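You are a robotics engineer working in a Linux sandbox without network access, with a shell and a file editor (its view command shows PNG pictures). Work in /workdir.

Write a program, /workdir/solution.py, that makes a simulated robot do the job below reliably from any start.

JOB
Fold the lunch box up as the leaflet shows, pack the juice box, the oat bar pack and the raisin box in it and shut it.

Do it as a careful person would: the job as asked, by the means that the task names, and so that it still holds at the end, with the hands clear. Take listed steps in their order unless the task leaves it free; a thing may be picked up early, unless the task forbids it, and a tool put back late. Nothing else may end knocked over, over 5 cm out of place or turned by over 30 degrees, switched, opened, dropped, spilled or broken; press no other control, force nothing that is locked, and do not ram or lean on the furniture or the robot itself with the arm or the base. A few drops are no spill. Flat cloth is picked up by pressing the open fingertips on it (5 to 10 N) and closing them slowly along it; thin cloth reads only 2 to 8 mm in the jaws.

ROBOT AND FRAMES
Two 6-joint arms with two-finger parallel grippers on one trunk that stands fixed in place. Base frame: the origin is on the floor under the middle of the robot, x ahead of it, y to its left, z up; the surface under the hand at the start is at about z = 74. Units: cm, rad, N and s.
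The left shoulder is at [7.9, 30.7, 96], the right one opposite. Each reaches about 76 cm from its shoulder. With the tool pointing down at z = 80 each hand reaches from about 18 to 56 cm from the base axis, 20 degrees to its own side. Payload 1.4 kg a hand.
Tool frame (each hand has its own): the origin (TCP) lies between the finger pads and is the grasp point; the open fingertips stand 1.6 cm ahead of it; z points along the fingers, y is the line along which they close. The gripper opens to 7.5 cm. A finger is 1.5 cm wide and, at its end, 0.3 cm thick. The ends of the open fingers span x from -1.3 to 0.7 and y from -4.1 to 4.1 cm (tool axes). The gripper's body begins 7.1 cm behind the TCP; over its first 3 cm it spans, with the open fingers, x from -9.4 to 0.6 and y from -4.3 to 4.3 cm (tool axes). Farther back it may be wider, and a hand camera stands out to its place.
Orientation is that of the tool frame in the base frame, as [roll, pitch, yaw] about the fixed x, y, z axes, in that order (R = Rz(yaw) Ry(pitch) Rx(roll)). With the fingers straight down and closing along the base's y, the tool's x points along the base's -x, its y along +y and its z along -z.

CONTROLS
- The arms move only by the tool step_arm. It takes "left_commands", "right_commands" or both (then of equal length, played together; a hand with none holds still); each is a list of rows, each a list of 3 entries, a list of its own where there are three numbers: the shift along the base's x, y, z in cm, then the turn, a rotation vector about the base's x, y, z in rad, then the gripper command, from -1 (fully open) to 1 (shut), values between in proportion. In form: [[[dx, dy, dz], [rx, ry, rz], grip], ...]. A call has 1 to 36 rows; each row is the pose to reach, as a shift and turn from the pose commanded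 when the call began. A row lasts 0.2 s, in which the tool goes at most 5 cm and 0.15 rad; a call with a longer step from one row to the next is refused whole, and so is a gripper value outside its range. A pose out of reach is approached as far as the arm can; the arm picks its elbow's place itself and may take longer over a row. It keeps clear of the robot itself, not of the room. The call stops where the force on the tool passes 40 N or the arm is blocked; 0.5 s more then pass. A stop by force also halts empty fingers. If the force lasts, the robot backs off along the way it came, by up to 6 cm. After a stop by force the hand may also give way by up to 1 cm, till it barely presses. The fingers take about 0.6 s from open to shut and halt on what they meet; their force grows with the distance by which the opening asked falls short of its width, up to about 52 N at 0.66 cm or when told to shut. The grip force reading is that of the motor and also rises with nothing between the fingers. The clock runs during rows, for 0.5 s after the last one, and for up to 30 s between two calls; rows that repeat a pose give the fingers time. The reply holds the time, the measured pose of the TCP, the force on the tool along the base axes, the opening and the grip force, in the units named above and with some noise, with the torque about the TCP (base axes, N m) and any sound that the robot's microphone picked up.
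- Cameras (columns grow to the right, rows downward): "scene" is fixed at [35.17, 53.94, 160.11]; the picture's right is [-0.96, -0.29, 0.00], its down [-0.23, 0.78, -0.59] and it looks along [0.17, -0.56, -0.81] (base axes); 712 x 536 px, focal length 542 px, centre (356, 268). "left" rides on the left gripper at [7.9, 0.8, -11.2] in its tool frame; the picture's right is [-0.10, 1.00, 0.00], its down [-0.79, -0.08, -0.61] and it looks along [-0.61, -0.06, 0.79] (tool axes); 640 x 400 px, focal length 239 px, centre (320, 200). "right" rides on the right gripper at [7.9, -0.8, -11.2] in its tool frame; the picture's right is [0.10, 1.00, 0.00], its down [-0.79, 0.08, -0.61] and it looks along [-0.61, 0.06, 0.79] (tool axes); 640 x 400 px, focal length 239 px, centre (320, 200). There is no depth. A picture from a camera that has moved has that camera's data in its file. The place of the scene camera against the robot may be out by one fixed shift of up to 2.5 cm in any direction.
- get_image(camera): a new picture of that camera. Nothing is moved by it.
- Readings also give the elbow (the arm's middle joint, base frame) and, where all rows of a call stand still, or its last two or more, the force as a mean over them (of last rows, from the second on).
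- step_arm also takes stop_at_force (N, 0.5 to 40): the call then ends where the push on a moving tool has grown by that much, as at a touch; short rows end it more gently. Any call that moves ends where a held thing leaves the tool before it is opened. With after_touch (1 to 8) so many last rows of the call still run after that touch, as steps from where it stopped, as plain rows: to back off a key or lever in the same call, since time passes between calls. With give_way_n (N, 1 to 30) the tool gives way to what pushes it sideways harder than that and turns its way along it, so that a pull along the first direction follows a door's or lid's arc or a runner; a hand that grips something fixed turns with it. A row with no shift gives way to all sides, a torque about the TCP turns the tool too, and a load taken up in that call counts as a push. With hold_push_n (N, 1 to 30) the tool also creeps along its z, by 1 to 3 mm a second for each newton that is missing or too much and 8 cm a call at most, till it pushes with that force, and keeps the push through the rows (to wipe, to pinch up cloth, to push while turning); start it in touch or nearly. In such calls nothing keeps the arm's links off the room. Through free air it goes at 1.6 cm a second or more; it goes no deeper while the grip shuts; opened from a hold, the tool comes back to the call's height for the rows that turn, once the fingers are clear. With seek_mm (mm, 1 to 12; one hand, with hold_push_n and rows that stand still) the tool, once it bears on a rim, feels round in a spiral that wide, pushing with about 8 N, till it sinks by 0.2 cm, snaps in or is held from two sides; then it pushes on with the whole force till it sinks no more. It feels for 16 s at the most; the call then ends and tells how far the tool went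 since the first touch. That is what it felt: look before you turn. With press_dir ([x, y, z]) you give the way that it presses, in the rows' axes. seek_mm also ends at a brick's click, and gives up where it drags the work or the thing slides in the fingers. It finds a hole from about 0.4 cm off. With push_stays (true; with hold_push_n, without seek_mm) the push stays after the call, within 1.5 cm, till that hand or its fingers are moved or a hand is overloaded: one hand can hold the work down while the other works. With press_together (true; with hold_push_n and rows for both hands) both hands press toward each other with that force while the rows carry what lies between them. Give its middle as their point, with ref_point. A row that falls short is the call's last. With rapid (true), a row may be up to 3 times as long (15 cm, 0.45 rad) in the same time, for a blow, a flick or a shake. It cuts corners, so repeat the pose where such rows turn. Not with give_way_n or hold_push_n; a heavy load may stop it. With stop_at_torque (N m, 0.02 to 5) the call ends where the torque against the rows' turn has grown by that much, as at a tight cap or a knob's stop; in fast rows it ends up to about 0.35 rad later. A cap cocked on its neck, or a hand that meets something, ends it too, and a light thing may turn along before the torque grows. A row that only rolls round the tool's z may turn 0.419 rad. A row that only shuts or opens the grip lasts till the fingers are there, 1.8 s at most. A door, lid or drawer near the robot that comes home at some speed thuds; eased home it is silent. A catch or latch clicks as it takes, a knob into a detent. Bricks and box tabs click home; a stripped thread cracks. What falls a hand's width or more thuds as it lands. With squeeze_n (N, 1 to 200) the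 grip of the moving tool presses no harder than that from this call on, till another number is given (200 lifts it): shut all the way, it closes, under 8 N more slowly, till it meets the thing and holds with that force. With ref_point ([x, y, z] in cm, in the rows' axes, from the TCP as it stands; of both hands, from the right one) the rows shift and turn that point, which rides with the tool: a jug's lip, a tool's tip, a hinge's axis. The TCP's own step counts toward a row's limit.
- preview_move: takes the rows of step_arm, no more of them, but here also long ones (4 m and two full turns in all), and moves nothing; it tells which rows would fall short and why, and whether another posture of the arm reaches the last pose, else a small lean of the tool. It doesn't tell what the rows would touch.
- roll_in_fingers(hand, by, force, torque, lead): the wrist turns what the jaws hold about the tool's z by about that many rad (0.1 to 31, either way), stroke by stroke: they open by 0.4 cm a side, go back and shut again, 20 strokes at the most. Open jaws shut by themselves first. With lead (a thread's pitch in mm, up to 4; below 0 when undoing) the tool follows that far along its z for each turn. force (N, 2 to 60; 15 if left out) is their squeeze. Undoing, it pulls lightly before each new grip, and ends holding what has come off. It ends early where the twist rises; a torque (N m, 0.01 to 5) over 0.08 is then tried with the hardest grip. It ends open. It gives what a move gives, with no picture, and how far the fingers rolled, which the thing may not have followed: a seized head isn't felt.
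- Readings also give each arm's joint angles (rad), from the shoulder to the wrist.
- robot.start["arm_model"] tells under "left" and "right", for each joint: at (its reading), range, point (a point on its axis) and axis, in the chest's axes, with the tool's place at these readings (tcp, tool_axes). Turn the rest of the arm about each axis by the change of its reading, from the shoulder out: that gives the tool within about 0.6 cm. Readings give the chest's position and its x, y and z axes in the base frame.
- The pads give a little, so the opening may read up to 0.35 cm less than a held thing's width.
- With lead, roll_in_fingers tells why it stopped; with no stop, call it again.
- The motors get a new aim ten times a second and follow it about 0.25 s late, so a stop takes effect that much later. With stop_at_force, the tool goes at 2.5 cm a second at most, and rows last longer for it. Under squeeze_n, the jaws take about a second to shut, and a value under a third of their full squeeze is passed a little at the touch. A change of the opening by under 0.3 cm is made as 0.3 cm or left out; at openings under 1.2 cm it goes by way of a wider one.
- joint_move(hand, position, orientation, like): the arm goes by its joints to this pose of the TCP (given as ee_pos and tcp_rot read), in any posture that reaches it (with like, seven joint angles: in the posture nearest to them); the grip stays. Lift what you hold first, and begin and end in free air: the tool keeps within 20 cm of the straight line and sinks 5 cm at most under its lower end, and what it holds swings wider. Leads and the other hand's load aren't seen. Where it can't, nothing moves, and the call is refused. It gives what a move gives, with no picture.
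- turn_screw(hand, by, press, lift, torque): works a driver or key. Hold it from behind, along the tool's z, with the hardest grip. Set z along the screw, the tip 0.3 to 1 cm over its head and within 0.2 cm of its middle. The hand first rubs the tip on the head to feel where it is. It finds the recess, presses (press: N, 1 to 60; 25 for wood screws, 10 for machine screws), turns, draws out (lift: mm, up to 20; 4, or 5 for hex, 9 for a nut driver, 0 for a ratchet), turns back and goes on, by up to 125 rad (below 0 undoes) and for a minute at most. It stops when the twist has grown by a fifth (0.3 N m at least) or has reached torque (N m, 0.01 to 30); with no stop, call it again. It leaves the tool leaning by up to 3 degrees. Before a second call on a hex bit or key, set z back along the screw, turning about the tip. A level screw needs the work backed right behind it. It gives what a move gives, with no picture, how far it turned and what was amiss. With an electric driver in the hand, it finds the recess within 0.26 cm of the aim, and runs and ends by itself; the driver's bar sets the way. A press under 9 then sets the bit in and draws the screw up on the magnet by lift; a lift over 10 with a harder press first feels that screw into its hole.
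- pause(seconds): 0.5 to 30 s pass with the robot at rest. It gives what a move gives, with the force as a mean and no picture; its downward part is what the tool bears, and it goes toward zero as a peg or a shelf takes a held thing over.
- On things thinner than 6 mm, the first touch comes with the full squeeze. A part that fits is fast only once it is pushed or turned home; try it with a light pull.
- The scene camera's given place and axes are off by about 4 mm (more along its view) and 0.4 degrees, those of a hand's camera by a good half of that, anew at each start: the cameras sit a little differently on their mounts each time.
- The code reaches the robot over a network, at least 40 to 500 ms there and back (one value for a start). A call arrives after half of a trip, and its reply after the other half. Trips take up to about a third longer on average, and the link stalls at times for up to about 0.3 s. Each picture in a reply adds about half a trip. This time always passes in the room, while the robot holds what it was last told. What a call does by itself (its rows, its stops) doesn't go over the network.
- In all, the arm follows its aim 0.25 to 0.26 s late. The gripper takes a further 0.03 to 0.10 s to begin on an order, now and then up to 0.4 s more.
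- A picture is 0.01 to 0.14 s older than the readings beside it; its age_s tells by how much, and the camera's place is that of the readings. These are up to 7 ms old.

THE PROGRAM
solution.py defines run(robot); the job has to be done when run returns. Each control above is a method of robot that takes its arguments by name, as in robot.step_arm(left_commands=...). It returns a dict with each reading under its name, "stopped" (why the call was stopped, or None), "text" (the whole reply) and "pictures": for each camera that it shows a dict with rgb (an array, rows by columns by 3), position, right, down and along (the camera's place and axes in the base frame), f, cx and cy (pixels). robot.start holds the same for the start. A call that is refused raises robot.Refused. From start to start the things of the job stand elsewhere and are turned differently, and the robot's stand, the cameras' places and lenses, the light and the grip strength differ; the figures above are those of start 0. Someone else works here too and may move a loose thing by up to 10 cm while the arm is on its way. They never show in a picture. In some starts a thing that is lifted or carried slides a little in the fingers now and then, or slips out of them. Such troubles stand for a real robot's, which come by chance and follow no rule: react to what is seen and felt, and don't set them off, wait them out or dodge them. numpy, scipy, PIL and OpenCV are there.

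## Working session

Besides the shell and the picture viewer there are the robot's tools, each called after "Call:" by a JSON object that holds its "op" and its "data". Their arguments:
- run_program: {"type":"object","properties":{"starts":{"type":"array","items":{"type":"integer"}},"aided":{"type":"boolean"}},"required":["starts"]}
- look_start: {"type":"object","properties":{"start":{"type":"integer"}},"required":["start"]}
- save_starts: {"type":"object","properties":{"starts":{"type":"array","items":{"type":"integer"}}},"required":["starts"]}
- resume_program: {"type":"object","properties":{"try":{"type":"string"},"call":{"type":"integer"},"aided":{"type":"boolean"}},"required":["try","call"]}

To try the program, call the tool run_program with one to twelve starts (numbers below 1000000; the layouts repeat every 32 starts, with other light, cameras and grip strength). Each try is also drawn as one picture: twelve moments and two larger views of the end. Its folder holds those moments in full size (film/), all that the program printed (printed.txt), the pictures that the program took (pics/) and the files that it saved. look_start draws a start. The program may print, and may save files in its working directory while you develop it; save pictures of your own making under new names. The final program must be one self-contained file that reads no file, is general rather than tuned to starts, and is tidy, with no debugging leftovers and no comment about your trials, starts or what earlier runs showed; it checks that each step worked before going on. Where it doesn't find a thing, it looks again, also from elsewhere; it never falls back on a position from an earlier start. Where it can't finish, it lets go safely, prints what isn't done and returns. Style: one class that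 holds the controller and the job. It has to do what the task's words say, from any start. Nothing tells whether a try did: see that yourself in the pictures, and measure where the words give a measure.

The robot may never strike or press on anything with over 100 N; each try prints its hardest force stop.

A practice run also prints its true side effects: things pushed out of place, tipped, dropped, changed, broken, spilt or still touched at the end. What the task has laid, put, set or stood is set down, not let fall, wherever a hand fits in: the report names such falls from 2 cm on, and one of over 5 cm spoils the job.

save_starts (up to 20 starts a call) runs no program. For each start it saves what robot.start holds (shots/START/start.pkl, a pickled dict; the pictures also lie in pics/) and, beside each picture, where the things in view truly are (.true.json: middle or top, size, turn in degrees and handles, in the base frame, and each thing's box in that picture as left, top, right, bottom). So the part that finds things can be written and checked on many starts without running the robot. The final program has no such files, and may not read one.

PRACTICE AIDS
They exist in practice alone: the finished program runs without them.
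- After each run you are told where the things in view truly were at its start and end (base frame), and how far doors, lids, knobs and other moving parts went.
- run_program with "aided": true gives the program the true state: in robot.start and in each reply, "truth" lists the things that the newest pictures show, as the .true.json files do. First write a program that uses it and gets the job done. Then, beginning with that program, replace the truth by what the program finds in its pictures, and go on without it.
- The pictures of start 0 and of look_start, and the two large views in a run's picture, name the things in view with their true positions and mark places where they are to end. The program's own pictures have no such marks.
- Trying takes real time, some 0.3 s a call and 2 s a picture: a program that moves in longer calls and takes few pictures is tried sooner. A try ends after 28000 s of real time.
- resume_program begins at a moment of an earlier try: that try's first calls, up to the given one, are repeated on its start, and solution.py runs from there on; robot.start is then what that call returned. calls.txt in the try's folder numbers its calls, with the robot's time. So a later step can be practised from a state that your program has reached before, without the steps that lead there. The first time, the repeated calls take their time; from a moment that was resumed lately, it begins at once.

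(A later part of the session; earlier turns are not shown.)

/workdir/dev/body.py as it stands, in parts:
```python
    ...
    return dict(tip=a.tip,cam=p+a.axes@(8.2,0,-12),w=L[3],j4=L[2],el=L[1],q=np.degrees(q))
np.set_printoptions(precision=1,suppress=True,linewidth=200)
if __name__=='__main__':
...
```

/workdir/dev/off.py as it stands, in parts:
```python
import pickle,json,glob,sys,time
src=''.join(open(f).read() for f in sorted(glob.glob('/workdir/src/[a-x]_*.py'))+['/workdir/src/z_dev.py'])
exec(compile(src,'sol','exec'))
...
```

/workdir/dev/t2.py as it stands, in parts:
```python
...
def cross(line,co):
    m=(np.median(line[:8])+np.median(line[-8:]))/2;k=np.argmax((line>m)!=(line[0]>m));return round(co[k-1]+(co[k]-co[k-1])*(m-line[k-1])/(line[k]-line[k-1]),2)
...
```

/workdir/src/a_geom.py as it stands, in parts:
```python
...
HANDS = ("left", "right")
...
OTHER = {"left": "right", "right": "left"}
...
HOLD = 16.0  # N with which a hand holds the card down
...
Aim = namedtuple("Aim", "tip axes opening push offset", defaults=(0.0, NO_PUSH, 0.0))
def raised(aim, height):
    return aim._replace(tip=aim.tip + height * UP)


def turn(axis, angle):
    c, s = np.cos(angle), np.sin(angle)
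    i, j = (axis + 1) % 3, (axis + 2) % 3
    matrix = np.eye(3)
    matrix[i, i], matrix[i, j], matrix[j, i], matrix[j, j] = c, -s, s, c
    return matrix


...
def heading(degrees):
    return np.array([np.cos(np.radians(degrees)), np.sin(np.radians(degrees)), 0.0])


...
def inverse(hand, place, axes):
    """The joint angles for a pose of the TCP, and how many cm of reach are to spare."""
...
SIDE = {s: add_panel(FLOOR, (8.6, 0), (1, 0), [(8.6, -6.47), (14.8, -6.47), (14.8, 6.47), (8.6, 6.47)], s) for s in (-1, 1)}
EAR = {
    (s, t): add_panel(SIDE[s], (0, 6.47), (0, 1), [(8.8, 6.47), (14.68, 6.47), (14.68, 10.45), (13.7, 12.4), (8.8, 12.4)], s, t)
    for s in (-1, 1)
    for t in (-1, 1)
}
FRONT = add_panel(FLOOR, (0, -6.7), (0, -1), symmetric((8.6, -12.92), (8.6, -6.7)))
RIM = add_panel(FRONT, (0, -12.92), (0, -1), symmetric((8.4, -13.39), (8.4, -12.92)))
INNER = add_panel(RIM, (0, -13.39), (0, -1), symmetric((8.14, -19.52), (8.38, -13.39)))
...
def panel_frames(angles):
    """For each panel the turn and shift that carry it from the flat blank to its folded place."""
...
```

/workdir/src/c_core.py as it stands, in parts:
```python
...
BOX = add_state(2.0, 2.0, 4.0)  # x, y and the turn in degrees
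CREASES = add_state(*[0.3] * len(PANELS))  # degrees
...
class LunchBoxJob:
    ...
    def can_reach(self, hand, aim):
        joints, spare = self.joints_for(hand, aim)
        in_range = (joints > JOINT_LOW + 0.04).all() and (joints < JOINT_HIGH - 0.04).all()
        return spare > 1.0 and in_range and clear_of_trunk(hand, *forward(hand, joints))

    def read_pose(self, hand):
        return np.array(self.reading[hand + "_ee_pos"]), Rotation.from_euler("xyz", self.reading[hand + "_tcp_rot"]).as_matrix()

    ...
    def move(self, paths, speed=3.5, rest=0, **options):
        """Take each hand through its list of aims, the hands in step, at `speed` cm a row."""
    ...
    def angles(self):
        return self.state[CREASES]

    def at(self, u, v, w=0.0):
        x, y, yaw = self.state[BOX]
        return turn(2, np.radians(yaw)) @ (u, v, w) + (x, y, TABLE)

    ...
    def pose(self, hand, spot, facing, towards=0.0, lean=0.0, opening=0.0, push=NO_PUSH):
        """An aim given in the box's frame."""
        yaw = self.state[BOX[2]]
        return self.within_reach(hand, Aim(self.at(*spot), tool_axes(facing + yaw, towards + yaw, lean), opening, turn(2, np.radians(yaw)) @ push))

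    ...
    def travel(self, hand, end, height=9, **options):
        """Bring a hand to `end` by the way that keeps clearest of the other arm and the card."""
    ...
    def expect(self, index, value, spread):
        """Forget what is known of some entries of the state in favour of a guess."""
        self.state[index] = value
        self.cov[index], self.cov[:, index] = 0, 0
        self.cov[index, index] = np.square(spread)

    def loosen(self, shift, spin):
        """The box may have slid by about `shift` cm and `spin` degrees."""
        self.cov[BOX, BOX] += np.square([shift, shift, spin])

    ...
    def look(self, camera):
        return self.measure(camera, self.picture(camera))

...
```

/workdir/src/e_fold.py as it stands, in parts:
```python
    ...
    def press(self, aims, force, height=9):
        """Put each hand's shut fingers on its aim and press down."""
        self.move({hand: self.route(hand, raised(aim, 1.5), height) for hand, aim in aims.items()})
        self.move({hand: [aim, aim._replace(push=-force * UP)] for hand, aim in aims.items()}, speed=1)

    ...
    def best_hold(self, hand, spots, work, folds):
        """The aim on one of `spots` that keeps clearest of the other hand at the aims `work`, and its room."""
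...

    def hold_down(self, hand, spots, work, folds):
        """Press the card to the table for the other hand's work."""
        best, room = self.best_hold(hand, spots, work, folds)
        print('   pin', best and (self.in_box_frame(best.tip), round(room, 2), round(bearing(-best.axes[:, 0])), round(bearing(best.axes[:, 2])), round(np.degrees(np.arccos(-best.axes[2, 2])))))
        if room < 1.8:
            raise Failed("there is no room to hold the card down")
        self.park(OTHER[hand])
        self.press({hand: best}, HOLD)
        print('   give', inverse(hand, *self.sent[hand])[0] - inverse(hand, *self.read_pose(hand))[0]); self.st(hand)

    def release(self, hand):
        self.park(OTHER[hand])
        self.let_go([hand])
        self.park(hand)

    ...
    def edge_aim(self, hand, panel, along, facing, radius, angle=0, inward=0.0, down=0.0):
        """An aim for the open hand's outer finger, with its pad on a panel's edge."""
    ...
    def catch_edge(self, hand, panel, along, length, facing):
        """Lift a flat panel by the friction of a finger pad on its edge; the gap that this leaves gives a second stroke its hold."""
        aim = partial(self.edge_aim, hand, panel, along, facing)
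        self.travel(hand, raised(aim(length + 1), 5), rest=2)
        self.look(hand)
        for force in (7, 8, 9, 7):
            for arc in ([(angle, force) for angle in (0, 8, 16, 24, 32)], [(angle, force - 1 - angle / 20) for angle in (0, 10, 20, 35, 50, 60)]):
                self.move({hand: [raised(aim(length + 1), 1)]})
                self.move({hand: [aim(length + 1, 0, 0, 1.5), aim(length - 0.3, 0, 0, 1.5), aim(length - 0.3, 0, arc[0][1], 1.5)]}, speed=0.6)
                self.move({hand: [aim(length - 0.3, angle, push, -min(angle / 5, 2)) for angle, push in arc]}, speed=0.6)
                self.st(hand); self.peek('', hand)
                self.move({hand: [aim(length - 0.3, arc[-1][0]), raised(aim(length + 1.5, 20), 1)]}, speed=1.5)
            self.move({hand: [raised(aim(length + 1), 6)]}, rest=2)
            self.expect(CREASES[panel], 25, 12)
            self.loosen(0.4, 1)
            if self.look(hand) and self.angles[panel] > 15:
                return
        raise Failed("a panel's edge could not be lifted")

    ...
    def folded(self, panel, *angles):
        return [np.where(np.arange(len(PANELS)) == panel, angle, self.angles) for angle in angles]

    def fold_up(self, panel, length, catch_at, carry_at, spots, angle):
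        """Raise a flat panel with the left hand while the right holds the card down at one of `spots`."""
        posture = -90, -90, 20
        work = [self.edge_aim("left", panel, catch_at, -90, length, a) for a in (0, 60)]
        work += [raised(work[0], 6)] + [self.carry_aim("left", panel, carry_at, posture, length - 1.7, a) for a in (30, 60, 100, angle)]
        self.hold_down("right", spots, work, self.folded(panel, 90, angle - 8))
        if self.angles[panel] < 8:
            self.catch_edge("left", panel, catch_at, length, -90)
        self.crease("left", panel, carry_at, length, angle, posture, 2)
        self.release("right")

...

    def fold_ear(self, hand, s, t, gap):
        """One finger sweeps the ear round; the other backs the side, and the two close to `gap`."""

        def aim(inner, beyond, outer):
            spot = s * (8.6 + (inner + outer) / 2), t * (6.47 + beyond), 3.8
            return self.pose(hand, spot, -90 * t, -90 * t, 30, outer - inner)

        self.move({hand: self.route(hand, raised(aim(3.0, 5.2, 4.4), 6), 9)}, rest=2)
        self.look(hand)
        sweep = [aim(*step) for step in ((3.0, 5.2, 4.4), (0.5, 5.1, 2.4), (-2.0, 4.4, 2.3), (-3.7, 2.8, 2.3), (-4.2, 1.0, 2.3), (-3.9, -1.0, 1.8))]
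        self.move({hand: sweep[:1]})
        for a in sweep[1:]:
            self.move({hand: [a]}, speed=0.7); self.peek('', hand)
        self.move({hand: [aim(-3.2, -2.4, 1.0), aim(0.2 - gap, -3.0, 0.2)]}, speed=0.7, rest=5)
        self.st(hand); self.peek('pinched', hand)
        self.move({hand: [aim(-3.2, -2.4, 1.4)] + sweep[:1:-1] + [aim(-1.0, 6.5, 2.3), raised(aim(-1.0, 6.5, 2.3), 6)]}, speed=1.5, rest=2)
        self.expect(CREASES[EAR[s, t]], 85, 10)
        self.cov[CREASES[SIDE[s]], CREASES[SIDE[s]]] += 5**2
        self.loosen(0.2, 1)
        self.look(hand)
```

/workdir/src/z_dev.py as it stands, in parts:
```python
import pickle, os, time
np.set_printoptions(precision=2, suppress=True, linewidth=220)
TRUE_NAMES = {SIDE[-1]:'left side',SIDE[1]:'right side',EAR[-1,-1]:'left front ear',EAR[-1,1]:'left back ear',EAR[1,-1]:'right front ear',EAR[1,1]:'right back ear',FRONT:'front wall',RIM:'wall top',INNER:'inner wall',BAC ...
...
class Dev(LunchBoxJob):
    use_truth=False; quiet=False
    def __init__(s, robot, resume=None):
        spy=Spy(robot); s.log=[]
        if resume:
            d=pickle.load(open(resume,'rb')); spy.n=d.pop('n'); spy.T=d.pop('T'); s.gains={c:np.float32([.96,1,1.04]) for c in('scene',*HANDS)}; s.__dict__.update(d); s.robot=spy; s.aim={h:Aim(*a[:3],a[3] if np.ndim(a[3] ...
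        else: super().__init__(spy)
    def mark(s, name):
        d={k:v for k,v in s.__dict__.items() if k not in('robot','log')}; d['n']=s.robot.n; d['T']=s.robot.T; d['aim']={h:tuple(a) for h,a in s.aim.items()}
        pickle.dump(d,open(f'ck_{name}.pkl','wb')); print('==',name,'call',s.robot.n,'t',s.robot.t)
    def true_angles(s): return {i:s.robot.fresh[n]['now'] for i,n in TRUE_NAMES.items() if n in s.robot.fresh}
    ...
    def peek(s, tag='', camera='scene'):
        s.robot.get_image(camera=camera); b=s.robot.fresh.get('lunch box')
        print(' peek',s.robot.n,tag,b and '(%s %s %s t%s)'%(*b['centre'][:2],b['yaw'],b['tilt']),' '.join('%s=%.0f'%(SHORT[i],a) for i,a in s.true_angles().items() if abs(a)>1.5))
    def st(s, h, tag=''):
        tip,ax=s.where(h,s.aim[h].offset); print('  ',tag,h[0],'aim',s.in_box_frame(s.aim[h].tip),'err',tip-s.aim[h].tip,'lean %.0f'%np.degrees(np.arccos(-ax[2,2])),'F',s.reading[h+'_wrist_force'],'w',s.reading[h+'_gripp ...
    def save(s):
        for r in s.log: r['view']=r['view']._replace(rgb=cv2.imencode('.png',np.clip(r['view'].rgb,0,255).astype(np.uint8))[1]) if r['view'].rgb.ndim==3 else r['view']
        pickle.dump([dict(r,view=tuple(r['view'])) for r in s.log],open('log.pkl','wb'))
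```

```bash
cd /workdir; cat > /tmp/p.py <<'E'
import re
s=open('src/e_fold.py').read()
a=s.index('    def fold_ear(')
s=s[:a]+'''    def ear_aim(self, s, t, way, angle, opening=0.0):
        """An aim with the fingers astride the top of an ear that stands at `angle`; `way` says which way round."""
        turns, shifts = panel_frames(self.folded(EAR[s, t], angle)[0])
        axes = turn(2, np.radians(self.state[BOX[2]])) @ turns[EAR[s, t]]
        x, z = axes @ (0, way * t, 0), axes @ (-s, 0, 0)
        spot = turns[EAR[s, t]] @ (s * 12.7, t * (10.6 + 0.4 * way), 0) + shifts[EAR[s, t]]
        return Aim(self.at(*spot), np.c_[x, np.cross(z, x), z], opening)

    def plan_ear(self, s, t):
        """The hand and the way round for twisting an ear that leave the most room to hold the card down."""
        plans = []
        for hand, way in product(HANDS, (-1, 1)):
            work = [self.ear_aim(s, t, way, angle, 2) for angle in (max(8, self.angles[EAR[s, t]]), 50, 100, 155)]
            if all(self.can_reach(hand, aim) for aim in work):
                spots = list(product((-5, 0, 5), (-10, -17) if hand == "left" else (10, 18)))
                plans.append((self.best_hold(OTHER[hand], spots, work + [raised(work[0], 5)], [self.angles]), hand, way))
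        print('   plans', [(round(p[0][1], 1), *p[1:]) for p in plans])
        return max(plans, key=lambda plan: plan[0][1], default=((None, 0), None, None))

    def fold_ear(self, s, t):
        """Grip an ear and twist it so far round its hinge that it springs back to a right angle."""
        hold, hand, way = self.plan_ear(s, t)
        self.hold_down(OTHER[hand], *hold, 14)
        ear, aim = EAR[s, t], partial(self.ear_aim, s, t, way)
        start = max(8, self.angles[ear])
        self.travel(hand, raised(aim(start, 3), 5), rest=2)
        self.look(hand)
        self.move({hand: [raised(aim(start, 3), 3), aim(start, 3), aim(start)]}, speed=1.5, rest=2)
        self.st(hand); self.peek('gripped', hand)
        self.move({hand: [aim(angle) for angle in np.linspace(start, 155, 12)]}, speed=1, rest=10)
        self.st(hand); self.peek('held', hand)
        self.move({hand: [aim(angle) for angle in np.linspace(155, 90, 6)] + [aim(90, 2.5), raised(aim(90, 2.5), 6)]}, speed=1.5, rest=2)
        self.expect(CREASES[ear], 88, 6)
        self.cov[CREASES[SIDE[s]], CREASES[SIDE[s]]] += 2**2
        self.loosen(0.2, 1)
        self.look(hand)
        self.release(OTHER[hand])

'''
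s=s.replace('''    def hold_down(self, hand, spots, work, folds):
        """Press the card to the table for the other hand's work."""
        best, room = self.best_hold(hand, spots, work, folds)
''','''    def hold_down(self, hand, best, room, force):
        """Press the card to the table for the other hand's work."""
''').replace("self.press({hand: best}, HOLD)","self.press({hand: best}, force)")
s=s.replace('self.hold_down("right", spots, work, self.folded(panel, 90, angle - 8))','self.hold_down("right", *self.best_hold("right", spots, work, self.folded(panel, 90, angle - 8)), 24)')
s=s.replace("for force in (7, 8, 9, 7):","for force in (9, 10, 8):").replace("force - 1 - angle / 20","force - max(1, angle / 10)")
s=s.replace("        print('   give', inverse(hand, *self.sent[hand])[0] - inverse(hand, *self.read_pose(hand))[0]); self.st(hand)\n","        self.st(hand)\n")
open('src/e_fold.py','w').write(s)
E
python3 /tmp/p.py; cat > dev/f4.py <<'E'
def run(robot):
    j=Dev(robot,'/workdir/runs/037_start22/ck_near.pkl'); j.use_truth=True; j.edge=19
    try:
        for s,t in ((1,1),(-1,1),(-1,-1),(1,-1)):
            j.fold_ear(s,t)
        j.mark('ears')
    finally: j.save()
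E
./mk f4
```

```text
(no output)
```

Call:
{"op": "resume_program", "data": {"try": "037_start22", "call": 114, "aided": true}}

```text
start 22: the program ran to its end; ended at 448 s after 56 calls; force stops 0; side effects: none; picture: runs/038_start22/film.png
truly, at the start (base frame, cm): lunch box middle [38.9, 14.1, 74.1], turned 13.0 degrees; juice box middle [52.2, -18.5, 75.5], turned -35.0 degrees; lunch box inside top [38.9, 14.2, 74.2], turned 13.0 degrees; oat bar pack middle [36.4, -24.3, 74.9], turned -127.0 degrees; raisin box middle [22.9, -16.9, 75.0], turned 37.0 degrees; lunch box left side middle [27.5, 11.4, 74.1], turned to -0.0 degrees (shut 90.0, open 0.0); lunch box left front ear middle [29.6, 2.3, 74.1], turned to -0.0 degrees (shut 90.0, open 0.0); lunch box left back ear middle [25.4, 20.6, 74.1], turned to 0.0 degrees (shut 90.0, open 0.0); lunch box front wall middle [41.1, 4.5, 74.1], turned to -0.0 degrees (shut 90.0, open 0.0); lunch box back wall middle [36.7, 23.6, 74.1], turned to -0.0 degrees (shut 90.0, open 0.0); lunch box wall top middle [41.9, 1.2, 74.1], turned to -0.0 degrees (shut 90.0, open 0.0); lunch box inner wall middle [42.6, -2.0, 74.1], turned to -0.0 degrees (shut 90.0, open 0.0); lunch box right side middle [50.3, 16.7, 74.1], turned to -0.0 degrees (shut 90.0, open 0.0); lunch box left lid wing middle [24.2, 30.8, 74.1], turned to 0.0 degrees (shut 90.0, open 0.0); lunch box lid middle [34.6, 32.8, 74.1], turned to 0.0 degrees (shut 90.0, open 0.0); lunch box right front ear middle [52.4, 7.5, 74.1], turned to -0.0 degrees (shut 90.0, open 0.0)
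truly, at the end (base frame, cm): lunch box middle [40.3, 17.8, 74.1], turned -1.0 degrees; juice box middle [52.2, -18.5, 75.5], turned -35.0 degrees; lunch box inside top [40.3, 18.0, 74.2], turned -1.0 degrees; oat bar pack middle [36.4, -24.3, 74.9], turned -127.0 degrees; raisin box middle [22.9, -16.9, 75.0], turned 37.0 degrees; lunch box left lid wing middle [30.1, 37.6, 74.1], turned to 0.1 degrees (shut 90.0, open 0.0); lunch box left back ear middle [34.4, 24.6, 77.5], turned to 86.4 degrees (shut 90.0, open 0.0); lunch box left side middle [31.3, 18.0, 77.2], turned to 83.0 degrees (shut 90.0, open 0.0); lunch box lid middle [40.6, 37.1, 74.1], turned to 0.1 degrees (shut 90.0, open 0.0); lunch box back wall middle [40.5, 27.7, 74.1], turned to -0.0 degrees (shut 90.0, open 0.0); lunch box lid flap middle [40.8, 46.1, 74.1], turned to 0.0 degrees (shut 90.0, open 0.0); lunch box right back ear middle [46.8, 24.4, 77.7], turned to 86.2 degrees (shut 90.0, open 0.0); lunch box left front ear middle [32.8, 9.1, 77.4], turned to 34.7 degrees (shut 90.0, open 0.0); lunch box right lid wing middle [51.2, 37.3, 74.1], turned to 0.0 degrees (shut 90.0, open 0.0); lunch box right side middle [49.5, 17.7, 77.2], turned to 78.1 degrees (shut 90.0, open 0.0); lunch box right front ear middle [46.5, 11.1, 77.7], turned to 86.9 degrees (shut 90.0, open 0.0)
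truly, parts that move: lunch box left side turns from 90 (shut) to 0 (open) degrees: -0 at the start, -0 to 146.9 on the way, 83 at the end; lunch box left front ear turns from 90 (shut) to 0 (open) degrees: -0 at the start, -20.4 to 34.8 on the way, 34.7 at the end; lunch box left back ear turns from 90 (shut) to 0 (open) degrees: 0 at the start, -20.3 to 154.2 on the way, 86.4 at the end; lunch box front wall turns from 90 (shut) to 0 (open) degrees: -0 at the start, -3 to 1.5 on the way, -0.1 at the end; lunch box back wall turns from 90 (shut) to 0 (open) degrees: -0 at the start, -2 to 1 on the way, -0 at the end; lunch box wall top turns from 90 (shut) to 0 (open) degrees: -0 at the start, -0.3 to 0.9 on the way, -0.3 at the end; lunch box inner wall turns from 90 (shut) to 0 (open) degrees: -0 at the start, -0.1 to 1.3 on the way, 0.4 at the end; lunch box right side turns from 90 (shut) to 0 (open) degrees: -0 at the start, -0 to 80.6 on the way, 78.1 at the end
r aim [ -5.  -10.    0.2] err [-0.1  -0.27 -0.3 ] lean 12 F [-0.2, -1.4, 15.0] w 0.0
 look 119 l 141/194 box [40.2 17.9 -0.5] (40.1 17.8 0.0 t0) 
    l aim [ 8.73 10.96  4.23] err [-0.08 -0.04 -0.11] lean 11 F [0.6, -0.5, 2.4] w 0.11
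 peek 121 gripped (40.1 17.8 0.0 t0) S-=82 S+=79 Ef-=-7 Eb-=-7 Eb+=7
    l aim [7.47 2.36 4.46] err [-0.18  0.01  0.  ] lean 11 F [-1.7, 0.9, 0.2] w 0.11
 peek 123 held (40.1 17.8 0.0 t0) S-=82 S+=79 Ef-=-7 Eb-=-7 Eb+=154
 look 125 l 145/179 box [40.  17.9 -0.3] (40.1 17.8 0.0 t0) Eb+=86
   plans [(np.float64(5.2), 'left', -1)]
   pin (array([ -5. , -17. ,   0.2]), np.float64(5.22), -44, 17, 12)
    r aim [ -5.  -17.    0.2] err [-0.27 -0.45 -0.36] lean 12 F [-1.7, -1.6, 14.1] w 0.0
 look 133 l 125/152 box [40.1 17.8 -0.2] (40.1 17.8 0.0 t0) 
    l aim [-8.62 10.16  4.21] err [-0.03 -0.    0.06] lean 7 F [-0.3, 1.7, 2.9] w 0.11
 peek 135 gripped (40.2 17.8 -1.0 t1) S-=83 S+=79 Ef-=-7 Eb-=8 Eb+=86 F=-3
    l aim [-7.57  3.09  4.35] err [-0.08  0.27  0.36] lean 7 F [0.7, 2.2, 3.3] w 0.11
 peek 137 held (40.2 17.8 -1.0 t2) S-=84 S+=79 Ef-=-7 Eb-=154 Eb+=86 B=-2
 look 139 l 262/317 box [40.1 17.8 -0.6] (40.2 17.8 -1.0 t0) 
   plans [(np.float64(4.4), 'left', -1)]
   pin (array([  5. , -17. ,   0.2]), np.float64(4.45), 8, 98, 34)
    r aim [  5.  -17.    0.2] err [-0.3  -0.28 -0.36] lean 33 F [-5.1, -2.2, 14.7] w 0.0
 look 147 l 116/137 box [40.2 17.6 -0.7] (40.2 17.8 -1.0 t0) 
    l aim [ -8.59 -10.16   4.21] err [ 0.19 -0.32  1.72] lean 8 F [-2.0, -1.3, 11.8] w 0.0
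 peek 149 gripped (40.2 17.8 -1.0 t1) S-=92 S+=79 Ef-=3 Eb-=86 Eb+=86 B=-2
    l aim [-7.54 -3.09  4.34] err [-0.06 -0.07 -0.02] lean 7 F [0.3, -0.8, -0.4] w 0.0
 peek 151 held (40.2 17.8 -1.0 t0) S-=83 S+=79 Ef-=35 Eb-=86 Eb+=86
 look 153 l 227/267 box [40.1 17.6 -0.6] (40.2 17.8 -1.0 t0) Ef-=35
   plans [(np.float64(4.5), 'left', 1)]
   pin (array([ -5. , -17. ,   0.2]), np.float64(4.46), -48, 17, 34)
    r aim [ -5.  -17.    0.2] err [-0.25 -0.55 -0.35] lean 33 F [-1.0, -0.8, 16.3] w 0.0
 look 161 l 167/218 box [40.1 17.5 -0.8] (40.2 17.8 -1.0 t0) 
    l aim [  8.75 -10.96   4.23] err [-0.13 -0.19 -0.12] lean 11 F [2.8, -1.0, 2.5] w 0.11
 peek 163 gripped (40.2 17.8 -1.0 t0) S-=83 S+=79 Ef-=35 Eb-=86 Ef+=8 Eb+=86
    l aim [ 7.49 -2.36  4.47] err [-0.17  0.48  0.11] lean 11 F [-1.0, 0.3, -0.6] w 0.11
 peek 165 held (40.3 17.8 -1.0 t1) S-=83 S+=78 Ef-=35 Eb-=86 Ef+=155 Eb+=86 B=-2
 look 167 l 120/141 box [40.2 17.6 -1. ] (40.3 17.8 -1.0 t0) 
== ears call 170 t 447.9
```

```bash
cd /workdir; cat > /tmp/p.py <<'E'
import re
s=open('src/e_fold.py').read()
s=s.replace('''        self.travel(hand, raised(aim(start, 3), 5), rest=2)
        self.look(hand)
        self.move({hand: [raised(aim(start, 3), 3), aim(start, 3), aim(start)]}, speed=1.5, rest=2)
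''','''        self.travel(hand, raised(aim(start, 4.5), 5), rest=2)
        self.look(hand)
        astride = aim(start, 4.5)._replace(tip=aim(self.angles[ear]).tip)
        self.move({hand: [raised(astride, 3), astride, aim(start)]}, speed=1.5, rest=2)
''')
s+='''    def wall_aim(self, wall, rim, force, opening=6.5):
        """An aim for the right hand's leading finger behind the inner wall, with the front wall and the rim at these angles."""
        a, b = np.radians([wall, wall + rim])
        reach, drop = (6.6, 1.5) if wall + rim < 90 else (5.0, 0.0)
        spot = -1.5, -7.0 - 6.2 * np.cos(a) - reach * np.cos(b), 6.2 * np.sin(a) + reach * np.sin(b) - drop
        aim = self.pose("right", spot, 0, 90, 20, opening, force * np.array([0, np.sin(b), np.cos(b)]))
        return aim._replace(offset=opening / 2)

    def pinch_aim(self, height, opening, lean=0, inward=0.0, down=0.0):
        """An aim for the right hand's outer finger against the upright front wall."""
        aim = self.pose("right", (-1.5, -6.8, height), 0, 90, lean, opening, np.array([0, inward, -down]))
        return aim._replace(offset=-opening / 2)

    def fold_front(self):
        """Raise the front wall, roll the inner wall over the ears and pinch the two together."""
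        work = [self.edge_aim("right", FRONT, 0, 0, 12.8), self.wall_aim(60, 20, 0), self.wall_aim(90, 45, 0), self.wall_aim(90, 90, 0), self.pinch_aim(1.5, 4.2)]
        self.hold_down("left", *self.best_hold("left", list(product((-2, 0, 2), (0, 1.5, 3))), work + [raised(work[-1], 7)], [self.angles]), 24)
        aim = partial(self.edge_aim, "right", FRONT, 0, 0)
        self.travel("right", raised(aim(13.8), 5), rest=2)
        self.look("right")
        self.move({"right": [raised(aim(13.8), 1)]})
        self.move({"right": [aim(13.8, 0, 0, 1.5), aim(12.5, 0, 0, 1.5), aim(12.5, 0, 7, 1.5)]}, speed=0.6)
        self.move({"right": [aim(12.3, angle, 7, -min(angle / 3, 2)) for angle in (0, 6, 12, 20, 28, 36)]}, speed=0.6)
        self.st("right"); self.peek('', "right")
        self.move({"right": [aim(12.3, 36), raised(aim(14.5, 15), 1), raised(aim(14.5), 7)]}, speed=1.5, rest=2)
        self.expect(CREASES[[FRONT, RIM, INNER]], (12, 2, 2), (6, 3, 3))
        self.look("right")
        self.mark('caught')
        self.roll_front()

    def roll_front(self):
        start = self.angles[FRONT] + self.angles[[RIM, INNER]].sum() / 2
        first = self.wall_aim(start, 0, 0, 0)
        outside = first._replace(tip=first.tip - 1.5 * heading(90 + self.state[BOX[2]]))
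        self.move({"right": [raised(outside, 4)._replace(opening=self.aim["right"].opening), raised(outside, 4), outside]})
        self.move({"right": [self.wall_aim(angle, 10, 2.5, min(6.5, max(0, angle - 30) / 6)) for angle in np.linspace(start, 90, 8)]}, speed=0.8)
        self.st("right"); self.peek('up', "right")
        for rim in (30, 60, 90):
            self.move({"right": [self.wall_aim(92, rim, 6.5)]}, speed=0.8)
            self.st("right"); self.peek('rim', "right")
        for args in ((4.6, 4.8, 20, 1, 6.5), (4.3, 4.6, 0, 4, 6.5), (3, 4.3, 0, 4, 6), (1.5, 4, 0, 4, 3), (1.5, 2, 0, 4, 0), (1.5, 0, 0, 4, 0)):
            self.move({"right": [self.pinch_aim(*args)]}, speed=0.8, rest=1)
            self.st("right"); self.peek('pinch', "right")
        self.move({"right": [self.pinch_aim(1.5, 0), self.pinch_aim(1.5, 2.5)._replace(offset=0), self.pinch_aim(11, 2.5)._replace(offset=0)]}, speed=1.5, rest=2)
        self.expect(CREASES[[FRONT, RIM, INNER, SIDE[-1], SIDE[1], EAR[-1, -1], EAR[1, -1]]], 90, 3)
        self.look("right")
'''
open('src/e_fold.py','w').write(s)
E
python3 /tmp/p.py; cat > dev/f4.py <<'E'
def run(robot):
    j=Dev(robot,'/workdir/runs/038_start22/ck_ears.pkl'); j.use_truth=True; j.edge=19
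    try:
        j.fold_ear(-1,-1)
        j.mark('ears')
        j.fold_front()
        j.release('left')
        j.mark('front')
    finally: j.save()
E
./mk f4
```

```text
(no output)
```

Call:
{"op": "resume_program", "data": {"try": "038_start22", "call": 170, "aided": true}}

```text
start 22: the program ran to its end; ended at 557 s after 51 calls; force stops 0; side effects: none; picture: runs/039_start22/film.png
truly, at the start (base frame, cm): lunch box middle [38.9, 14.1, 74.1], turned 13.0 degrees; juice box middle [52.2, -18.5, 75.5], turned -35.0 degrees; lunch box inside top [38.9, 14.2, 74.2], turned 13.0 degrees; oat bar pack middle [36.4, -24.3, 74.9], turned -127.0 degrees; raisin box middle [22.9, -16.9, 75.0], turned 37.0 degrees; lunch box left side middle [27.5, 11.4, 74.1], turned to -0.0 degrees (shut 90.0, open 0.0); lunch box left front ear middle [29.6, 2.3, 74.1], turned to -0.0 degrees (shut 90.0, open 0.0); lunch box left back ear middle [25.4, 20.6, 74.1], turned to 0.0 degrees (shut 90.0, open 0.0); lunch box front wall middle [41.1, 4.5, 74.1], turned to -0.0 degrees (shut 90.0, open 0.0); lunch box back wall middle [36.7, 23.6, 74.1], turned to -0.0 degrees (shut 90.0, open 0.0); lunch box wall top middle [41.9, 1.2, 74.1], turned to -0.0 degrees (shut 90.0, open 0.0); lunch box inner wall middle [42.6, -2.0, 74.1], turned to -0.0 degrees (shut 90.0, open 0.0); lunch box right side middle [50.3, 16.7, 74.1], turned to -0.0 degrees (shut 90.0, open 0.0); lunch box left lid wing middle [24.2, 30.8, 74.1], turned to 0.0 degrees (shut 90.0, open 0.0); lunch box lid middle [34.6, 32.8, 74.1], turned to 0.0 degrees (shut 90.0, open 0.0); lunch box right front ear middle [52.4, 7.5, 74.1], turned to -0.0 degrees (shut 90.0, open 0.0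)
truly, at the end (base frame, cm): lunch box middle [40.7, 17.8, 74.1], turned -1.0 degrees; juice box middle [52.2, -18.5, 75.5], turned -35.0 degrees; lunch box inside top [40.7, 17.9, 74.2], turned -1.0 degrees; oat bar pack middle [36.4, -24.3, 74.9], turned -127.0 degrees; raisin box middle [22.9, -16.9, 75.0], turned 37.0 degrees; lunch box left lid wing middle [30.6, 37.6, 74.1], turned to 0.1 degrees (shut 90.0, open 0.0); lunch box left back ear middle [34.8, 24.6, 77.5], turned to 86.3 degrees (shut 90.0, open 0.0); lunch box left side middle [31.7, 18.0, 77.2], turned to 82.7 degrees (shut 90.0, open 0.0); lunch box lid middle [41.1, 37.0, 74.1], turned to -0.0 degrees (shut 90.0, open 0.0); lunch box back wall middle [40.9, 27.6, 74.1], turned to 0.0 degrees (shut 90.0, open 0.0); lunch box lid flap middle [41.3, 46.1, 74.1], turned to 0.0 degrees (shut 90.0, open 0.0); lunch box right back ear middle [47.2, 24.3, 77.7], turned to 86.2 degrees (shut 90.0, open 0.0); lunch box left front ear middle [34.2, 10.4, 77.5], turned to 69.3 degrees (shut 90.0, open 0.0); lunch box right lid wing middle [51.7, 37.2, 74.1], turned to 0.0 degrees (shut 90.0, open 0.0); lunch box right side middle [49.9, 17.6, 77.1], turned to 78.1 degrees (shut 90.0, open 0.0); lunch box right front ear middle [46.9, 11.0, 77.7], turned to 86.7 degrees (shut 90.0, open 0.0)
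truly, parts that move: lunch box left side turns from 90 (shut) to 0 (open) degrees: -0 at the start, -0 to 91.6 on the way, 82.7 at the end; lunch box left front ear turns from 90 (shut) to 0 (open) degrees: -0 at the start, -7 to 154.9 on the way, 69.3 at the end; lunch box left back ear turns from 90 (shut) to 0 (open) degrees: 0 at the start, -6.9 to 154.2 on the way, 86.3 at the end; lunch box front wall turns from 90 (shut) to 0 (open) degrees: -0 at the start, -3 to 12 on the way, 0 at the end; lunch box back wall turns from 90 (shut) to 0 (open) degrees: -0 at the start, -2 to 1 on the way, 0 at the end; lunch box wall top turns from 90 (shut) to 0 (open) degrees: -0 at the start, -0.4 to 18.3 on the way, 4.9 at the end; lunch box inner wall turns from 90 (shut) to 0 (open) degrees: -0 at the start, -0.1 to 55 on the way, 26.1 at the end; lunch box right side turns from 90 (shut) to 0 (open) degrees: -0 at the start, -0 to 79.6 on the way, 78.1 at the end
[0.3, -0.6, -0.8] w 0.11
 peek 179 held (40.4 17.9 -1.0 t1) S-=83 S+=78 Ef-=155 Eb-=86 Ef+=87 Eb+=86
 look 181 l 261/293 box [40.3 17.7 -1.3] (40.4 17.9 -1.0 t0) 
== ears call 184 t 487.9
   pin (array([2. , 1.5, 0.2]), np.float64(2.42), -8, -47, 44)
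    l aim [2.  1.5 0.2] err [-0.64  0.14 -0.45] lean 42 F [2.2, -0.5, 23.3] w 0.0
 look 189 r 114/169 box [40.4 17.8 -1.3] (40.6 17.8 -1.0 t0) 
    r aim [  0.   -16.65   7.13] err [ 0.1   2.96 -0.15] lean 17 F [1.2, 0.6, -0.1] w 5.06
 peek 193  (40.6 17.8 -1.0 t0) S-=83 S+=78 Ef-=87 Eb-=86 Ef+=87 Eb+=86 F=12 R=18 I=55
 look 195 r 128/172 box [40.4 17.8 -1.2] (40.6 17.8 -1.0 t0) F=0 R=5 I=26
== caught call 195 t 515.9
    r aim [-1.5  -6.13 11.12] err [-0.08  1.26  0.5 ] lean 22 F [-5.5, -3.4, -0.6] w 6.41
 peek 198 up (40.6 17.8 -1.0 t0) S-=83 S+=78 Ef-=87 Eb-=86 Ef+=87 Eb+=86 R=5 I=26
    r aim [-1.5  -4.13 10.44] err [-0.3   2.06  0.04] lean 27 F [-1.0, -2.3, 0.4] w 6.41
 peek 200 rim (40.6 17.8 -1.0 t0) S-=83 S+=78 Ef-=87 Eb-=86 Ef+=87 Eb+=86 R=5 I=26
    r aim [-1.5  -2.37  8.54] err [-0.73 -0.16 -2.28] lean 23 F [0.4, 0.2, 0.7] w 6.41
 peek 202 rim (40.6 17.8 -1.0 t0) S-=83 S+=78 Ef-=87 Eb-=86 Ef+=87 Eb+=86 R=5 I=26
    r aim [-1.5  -1.79  6.02] err [-1.26 -2.22 -3.86] lean 18 F [-0.2, -0.4, 0.8] w 6.41
 peek 204 rim (40.6 17.8 -1.0 t0) S-=83 S+=78 Ef-=87 Eb-=86 Ef+=87 Eb+=86 R=5 I=26
    r aim [-1.5 -6.8  4.6] err [-0.02 -0.38 -2.19] lean 18 F [4.6, 2.8, 0.0] w 4.81
 peek 206 pinch (40.6 17.8 -1.0 t0) S-=83 S+=78 Ef-=87 Eb-=86 Ef+=87 Eb+=86 R=5 I=26
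    r aim [-1.5 -6.8  4.3] err [-0.93  1.51 -2.97] lean 12 F [2.4, 3.4, -0.7] w 4.5
 peek 208 pinch (40.6 17.8 -1.0 t0) S-=83 S+=78 Ef-=87 Eb-=86 Ef+=87 Eb+=86 R=5 I=26
    r aim [-1.5 -6.8  3. ] err [-0.41  2.06 -1.51] lean 14 F [0.9, 1.6, 0.1] w 4.19
 peek 210 pinch (40.6 17.8 -1.0 t0) S-=83 S+=78 Ef-=71 Eb-=86 Ef+=87 Eb+=86 R=5 I=26
    r aim [-1.5 -6.8  1.5] err [-0.02  2.53 -0.52] lean 15 F [0.3, 0.5, -0.1] w 3.89
 peek 212 pinch (40.6 17.8 -1.0 t0) S-=83 S+=78 Ef-=69 Eb-=86 Ef+=87 Eb+=86 R=5 I=26
    r aim [-1.5 -6.8  1.5] err [0.86 3.37 2.29] lean 18 F [-6.9, -6.7, 0.0] w 2.0
 peek 214 pinch (40.6 17.8 -1.0 t0) S-=83 S+=78 Ef-=66 Eb-=86 Ef+=87 Eb+=86 R=5 I=26
    r aim [-1.5 -6.8  1.5] err [-0.1   2.35  0.16] lean 14 F [-3.4, -3.8, -0.6] w 0.0
 peek 216 pinch (40.6 17.8 -1.0 t0) S-=83 S+=78 Ef-=69 Eb-=86 Ef+=87 Eb+=86 R=5 I=26
 look 218 r 178/233 box [40.5 17.8 -1.4] (40.6 17.8 -1.0 t0) S-=83 S+=78 Ef-=69 Ef+=87 F=0 R=5 I=26
== front call 221 t 556.6
```

```bash
cd /workdir; cat > /tmp/p.py <<'E'
import re
s=open('src/e_fold.py').read()
a=s.index('    def wall_aim('); b=s.index('    def pinch_aim(')
s=s[:a]+'''    def wall_aim(self, wall, rim, force=0.0):
        """An aim for the right hand's leading finger behind the inner wall, with the front wall and the rim at these angles."""
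        a, b = np.radians([wall, wall + rim])
        reach, under = np.interp(wall + rim, (45, 65), (6.6, 5.0)), np.interp(wall + rim, (45, 65), (1.0, 0.0))
        v, w = -7.0 - 6.2 * np.cos(a) - reach * np.cos(b) + under, max(0.1, 6.2 * np.sin(a) + reach * np.sin(b) - 1.5 * under)
        way = b if wall >= 90 else (a + b) / 2
        opening, lean = 6.5 if wall + rim > 130 else np.clip(w - 4, 0, 6.5), np.interp(wall + rim, (80, 130), (45, 20))
        aim = self.pose("right", (-1.5, v, w), 0, 90, lean, opening, force * np.array([0, np.sin(way), np.cos(way)]))
        return aim._replace(offset=opening / 2)

'''+s[b:]
a=s.index('        start = self.angles[FRONT] +'); b=s.index('        for args in')
s=s[:a]+'''        wall, rim = self.angles[FRONT], self.angles[[RIM, INNER]].sum()
        first = self.wall_aim(wall, rim)
        outside = first._replace(tip=first.tip - 2.5 * heading(90 + self.state[BOX[2]]))
        self.move({"right": [raised(outside, 4), outside, first]}, speed=2)
        for angle in (15, 30, 50, 70, 90):
            self.move({"right": [self.wall_aim(angle, rim + 12, 2.5)]}, speed=0.8)
            self.st("right"); self.peek('up', "right")
        for rim in (60, 75, 90):
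            self.move({"right": [self.wall_aim(92, rim, 4)]}, speed=0.8)
            self.st("right"); self.peek('rim', "right")
'''+s[b:]
s=s.replace("(4.6, 4.8, 20, 1, 6.5), (4.3, 4.6, 0, 4, 6.5), (3, 4.3, 0, 4, 6), (1.5, 4, 0, 4, 3), (1.5, 2, 0, 4, 0), (1.5, 0, 0, 4, 0)","(4.6, 4.8, 20, 1, 4), (4.3, 4.6, 0, 3, 4), (3, 4.3, 0, 3, 4), (1.5, 4, 0, 3, 3), (1.5, 2, 0, 3, 1), (1.5, 0, 0, 3, 1)")
open('src/e_fold.py','w').write(s)
s=open('src/z_dev.py').read()
s=s.replace("for i,a in s.true_angles().items() if abs(a)>1.5))","for i,a in s.true_angles().items() if abs(a-s.shown.get(i,0))>1.5)); s.shown=s.true_angles()").replace("use_truth=False; quiet=False","use_truth=False; quiet=False; shown={}")
s=s.replace("'lean %.0f'%np.degrees(np.arccos(-ax[2,2])),'F',s.reading[h+'_wrist_force'],","'F',s.reading[h+'_wrist_force'],").replace("np.set_printoptions(precision=2","np.set_printoptions(precision=1")
open('src/z_dev.py','w').write(s)
E
python3 /tmp/p.py; cat > dev/f4.py <<'E'
def run(robot):
    j=Dev(robot,'/workdir/runs/039_start22/ck_caught.pkl'); j.use_truth=True; j.edge=19
    try:
        j.roll_front()
        j.release('left')
        j.mark('front')
    finally: j.save()
E
./mk f4
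```

```text
(no output)
```

Call:
{"op": "resume_program", "data": {"try": "039_start22", "call": 195, "aided": true}}

```text
start 22: the program ran to its end; ended at 559 s after 34 calls; force stops 0; side effects: none; picture: runs/040_start22/film.png
truly, at the start (base frame, cm): lunch box middle [38.9, 14.1, 74.1], turned 13.0 degrees; juice box middle [52.2, -18.5, 75.5], turned -35.0 degrees; lunch box inside top [38.9, 14.2, 74.2], turned 13.0 degrees; oat bar pack middle [36.4, -24.3, 74.9], turned -127.0 degrees; raisin box middle [22.9, -16.9, 75.0], turned 37.0 degrees; lunch box left side middle [27.5, 11.4, 74.1], turned to -0.0 degrees (shut 90.0, open 0.0); lunch box left front ear middle [29.6, 2.3, 74.1], turned to -0.0 degrees (shut 90.0, open 0.0); lunch box left back ear middle [25.4, 20.6, 74.1], turned to 0.0 degrees (shut 90.0, open 0.0); lunch box front wall middle [41.1, 4.5, 74.1], turned to -0.0 degrees (shut 90.0, open 0.0); lunch box back wall middle [36.7, 23.6, 74.1], turned to -0.0 degrees (shut 90.0, open 0.0); lunch box wall top middle [41.9, 1.2, 74.1], turned to -0.0 degrees (shut 90.0, open 0.0); lunch box inner wall middle [42.6, -2.0, 74.1], turned to -0.0 degrees (shut 90.0, open 0.0); lunch box right side middle [50.3, 16.7, 74.1], turned to -0.0 degrees (shut 90.0, open 0.0); lunch box left lid wing middle [24.2, 30.8, 74.1], turned to 0.0 degrees (shut 90.0, open 0.0); lunch box lid middle [34.6, 32.8, 74.1], turned to 0.0 degrees (shut 90.0, open 0.0); lunch box right front ear middle [52.4, 7.5, 74.1], turned to -0.0 degrees (shut 90.0, open 0.0)
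truly, at the end (base frame, cm): lunch box middle [40.7, 17.8, 74.1], turned -1.0 degrees; juice box middle [52.2, -18.5, 75.5], turned -35.0 degrees; lunch box inside top [40.7, 17.9, 74.2], turned -1.0 degrees; oat bar pack middle [36.4, -24.3, 74.9], turned -127.0 degrees; raisin box middle [22.9, -16.9, 75.0], turned 37.0 degrees; lunch box left lid wing middle [30.6, 37.6, 74.1], turned to 0.1 degrees (shut 90.0, open 0.0); lunch box left back ear middle [34.0, 24.6, 78.0], turned to 86.3 degrees (shut 90.0, open 0.0); lunch box left side middle [31.1, 18.0, 77.0], turned to 71.4 degrees (shut 90.0, open 0.0); lunch box lid middle [41.1, 37.0, 74.1], turned to -0.0 degrees (shut 90.0, open 0.0); lunch box back wall middle [40.9, 27.6, 74.1], turned to 0.0 degrees (shut 90.0, open 0.0); lunch box lid flap middle [41.3, 46.0, 74.1], turned to 0.0 degrees (shut 90.0, open 0.0); lunch box right back ear middle [47.2, 24.3, 77.7], turned to 86.2 degrees (shut 90.0, open 0.0); lunch box left front ear middle [33.5, 10.4, 77.9], turned to 69.1 degrees (shut 90.0, open 0.0); lunch box right lid wing middle [51.7, 37.1, 74.1], turned to 0.0 degrees (shut 90.0, open 0.0); lunch box right side middle [49.9, 17.5, 77.1], turned to 78.1 degrees (shut 90.0, open 0.0); lunch box right front ear middle [46.9, 11.0, 77.7], turned to 86.7 degrees (shut 90.0, open 0.0)
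truly, parts that move: lunch box left side turns from 90 (shut) to 0 (open) degrees: -0 at the start, -0 to 83.6 on the way, 71.4 at the end; lunch box left front ear turns from 90 (shut) to 0 (open) degrees: -0 at the start, -0 to 154.9 on the way, 69.1 at the end; lunch box left back ear turns from 90 (shut) to 0 (open) degrees: 0 at the start, 0 to 86.5 on the way, 86.3 at the end; lunch box front wall turns from 90 (shut) to 0 (open) degrees: -0 at the start, -0.3 to 28.5 on the way, 10.7 at the end; lunch box back wall turns from 90 (shut) to 0 (open) degrees: -0 at the start, -1.3 to 0.2 on the way, 0 at the end; lunch box wall top turns from 90 (shut) to 0 (open) degrees: -0 at the start, -0.4 to 18.4 on the way, 6.3 at the end; lunch box inner wall turns from 90 (shut) to 0 (open) degrees: -0 at the start, -0 to 142.7 on the way, 76.9 at the end; lunch box right side turns from 90 (shut) to 0 (open) degrees: -0 at the start, -0 to 78.2 on the way, 78.1 at the end
    r aim [ -1.5 -15.6   5.8] err [0.  0.6 0.7] F [1.3, 0.8, -1.8] w 1.78
 peek 198 up (40.6 17.8 -1.0 t0) S-=83 S+=78 Ef-=87 Eb-=86 Ef+=87 Eb+=86 F=16 R=12 I=41
    r aim [ -1.5 -13.9   7.9] err [-0.   0.6  0.7] F [-0.6, 0.0, -0.9] w 3.87
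 peek 200 up (40.6 17.8 -1.0 t0) F=28 I=43
    r aim [ -1.5 -10.8   9.7] err [-0.   0.9  1. ] F [-3.9, -3.6, 0.8] w 5.78
 peek 202 up (40.6 17.8 -1.0 t0) F=23 R=11 I=37
    r aim [-1.5 -7.2 10.4] err [0.  0.6 0.5] F [-0.6, -2.8, 0.3] w 6.48
 peek 204 up (40.6 17.8 -1.0 t0) F=28 R=16 I=51
    r aim [-1.5 -3.6  9.9] err [-0.  -0.1 -0.5] F [-2.4, -3.8, 0.6] w 6.48
 peek 206 up (40.6 17.8 -1.0 t0) R=18 I=81
    r aim [-1.5 -2.4  8.5] err [-0.1 -0.4 -1.3] F [3.7, 1.8, 1.6] w 6.48
 peek 208 rim (40.6 17.8 -1.0 t0) F=20 I=113
    r aim [-1.5 -1.9  7.3] err [-0.1 -1.  -1.7] F [-3.6, -5.2, 1.6] w 6.48
 peek 210 rim (40.6 17.8 -1.0 t0) F=9 I=128
    r aim [-1.5 -1.8  6. ] err [-0.2 -1.3 -1.9] F [-0.1, 0.9, 2.3] w 6.46
 peek 212 rim (40.6 17.8 -1.0 t0) F=-0 I=143
    r aim [-1.5 -6.8  4.6] err [ 0.  -0.2 -1.2] F [-3.4, -3.2, 0.8] w 4.77
 peek 214 pinch (40.6 17.8 -1.0 t0) F=13 R=12 I=138
    r aim [-1.5 -6.8  4.3] err [-0.5  1.4 -1.8] F [3.5, 3.9, -0.1] w 4.75
 peek 216 pinch (40.6 17.8 -1.0 t0) F=11 R=6 I=77
    r aim [-1.5 -6.8  3. ] err [-0.7  1.3 -1.4] F [-3.2, -2.7, 1.6] w 4.46
 peek 218 pinch (40.6 17.8 -1.0 t0) S-=76 Ef-=81
    r aim [-1.5 -6.8  1.5] err [-0.3  1.5 -1.2] F [1.9, 3.4, -1.4] w 4.16
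 peek 220 pinch (40.6 17.8 -1.0 t0) S-=73 Ef-=74
    r aim [-1.5 -6.8  1.5] err [0.7 2.3 1.6] F [-7.2, -6.2, 0.4] w 2.0
 peek 222 pinch (40.6 17.8 -1.0 t0) S-=72 Ef-=67
    r aim [-1.5 -6.8  1.5] err [-0.3  1.7 -0.3] F [2.6, 1.2, -2.0] w 0.0
 peek 224 pinch (40.6 17.8 -1.0 t0) Ef-=69
 look 226 r 161/209 box [40.5 17.8 -1.4] (40.6 17.8 -1.0 t0) S-=71 S+=78 Ef-=69 Ef+=87 F=11 R=6 I=77
== front call 229 t 558.5
```

```bash
cd /workdir; cat > /tmp/p.py <<'E'
import re
s=open('src/e_fold.py').read()
s=s.replace("np.interp(wall + rim, (45, 65), (6.6, 5.0))","np.interp(wall + rim, (45, 65, 90, 130, 150), (6.6, 4.6, 3.5, 3.5, 4.2))")
s=s.replace("6.5 if wall + rim > 130 else np.clip(w - 4, 0, 6.5)","np.interp(wall + rim, (130, 160), (0, 6))")
s=s.replace("self.wall_aim(angle, rim + 12, 2.5)","self.wall_aim(angle, rim + 15, 3)").replace("self.wall_aim(92, rim, 4)","self.wall_aim(92, rim, 5)")
open('src/e_fold.py','w').write(s)
E
python3 /tmp/p.py; ./mk f4
```

```text
(no output)
```

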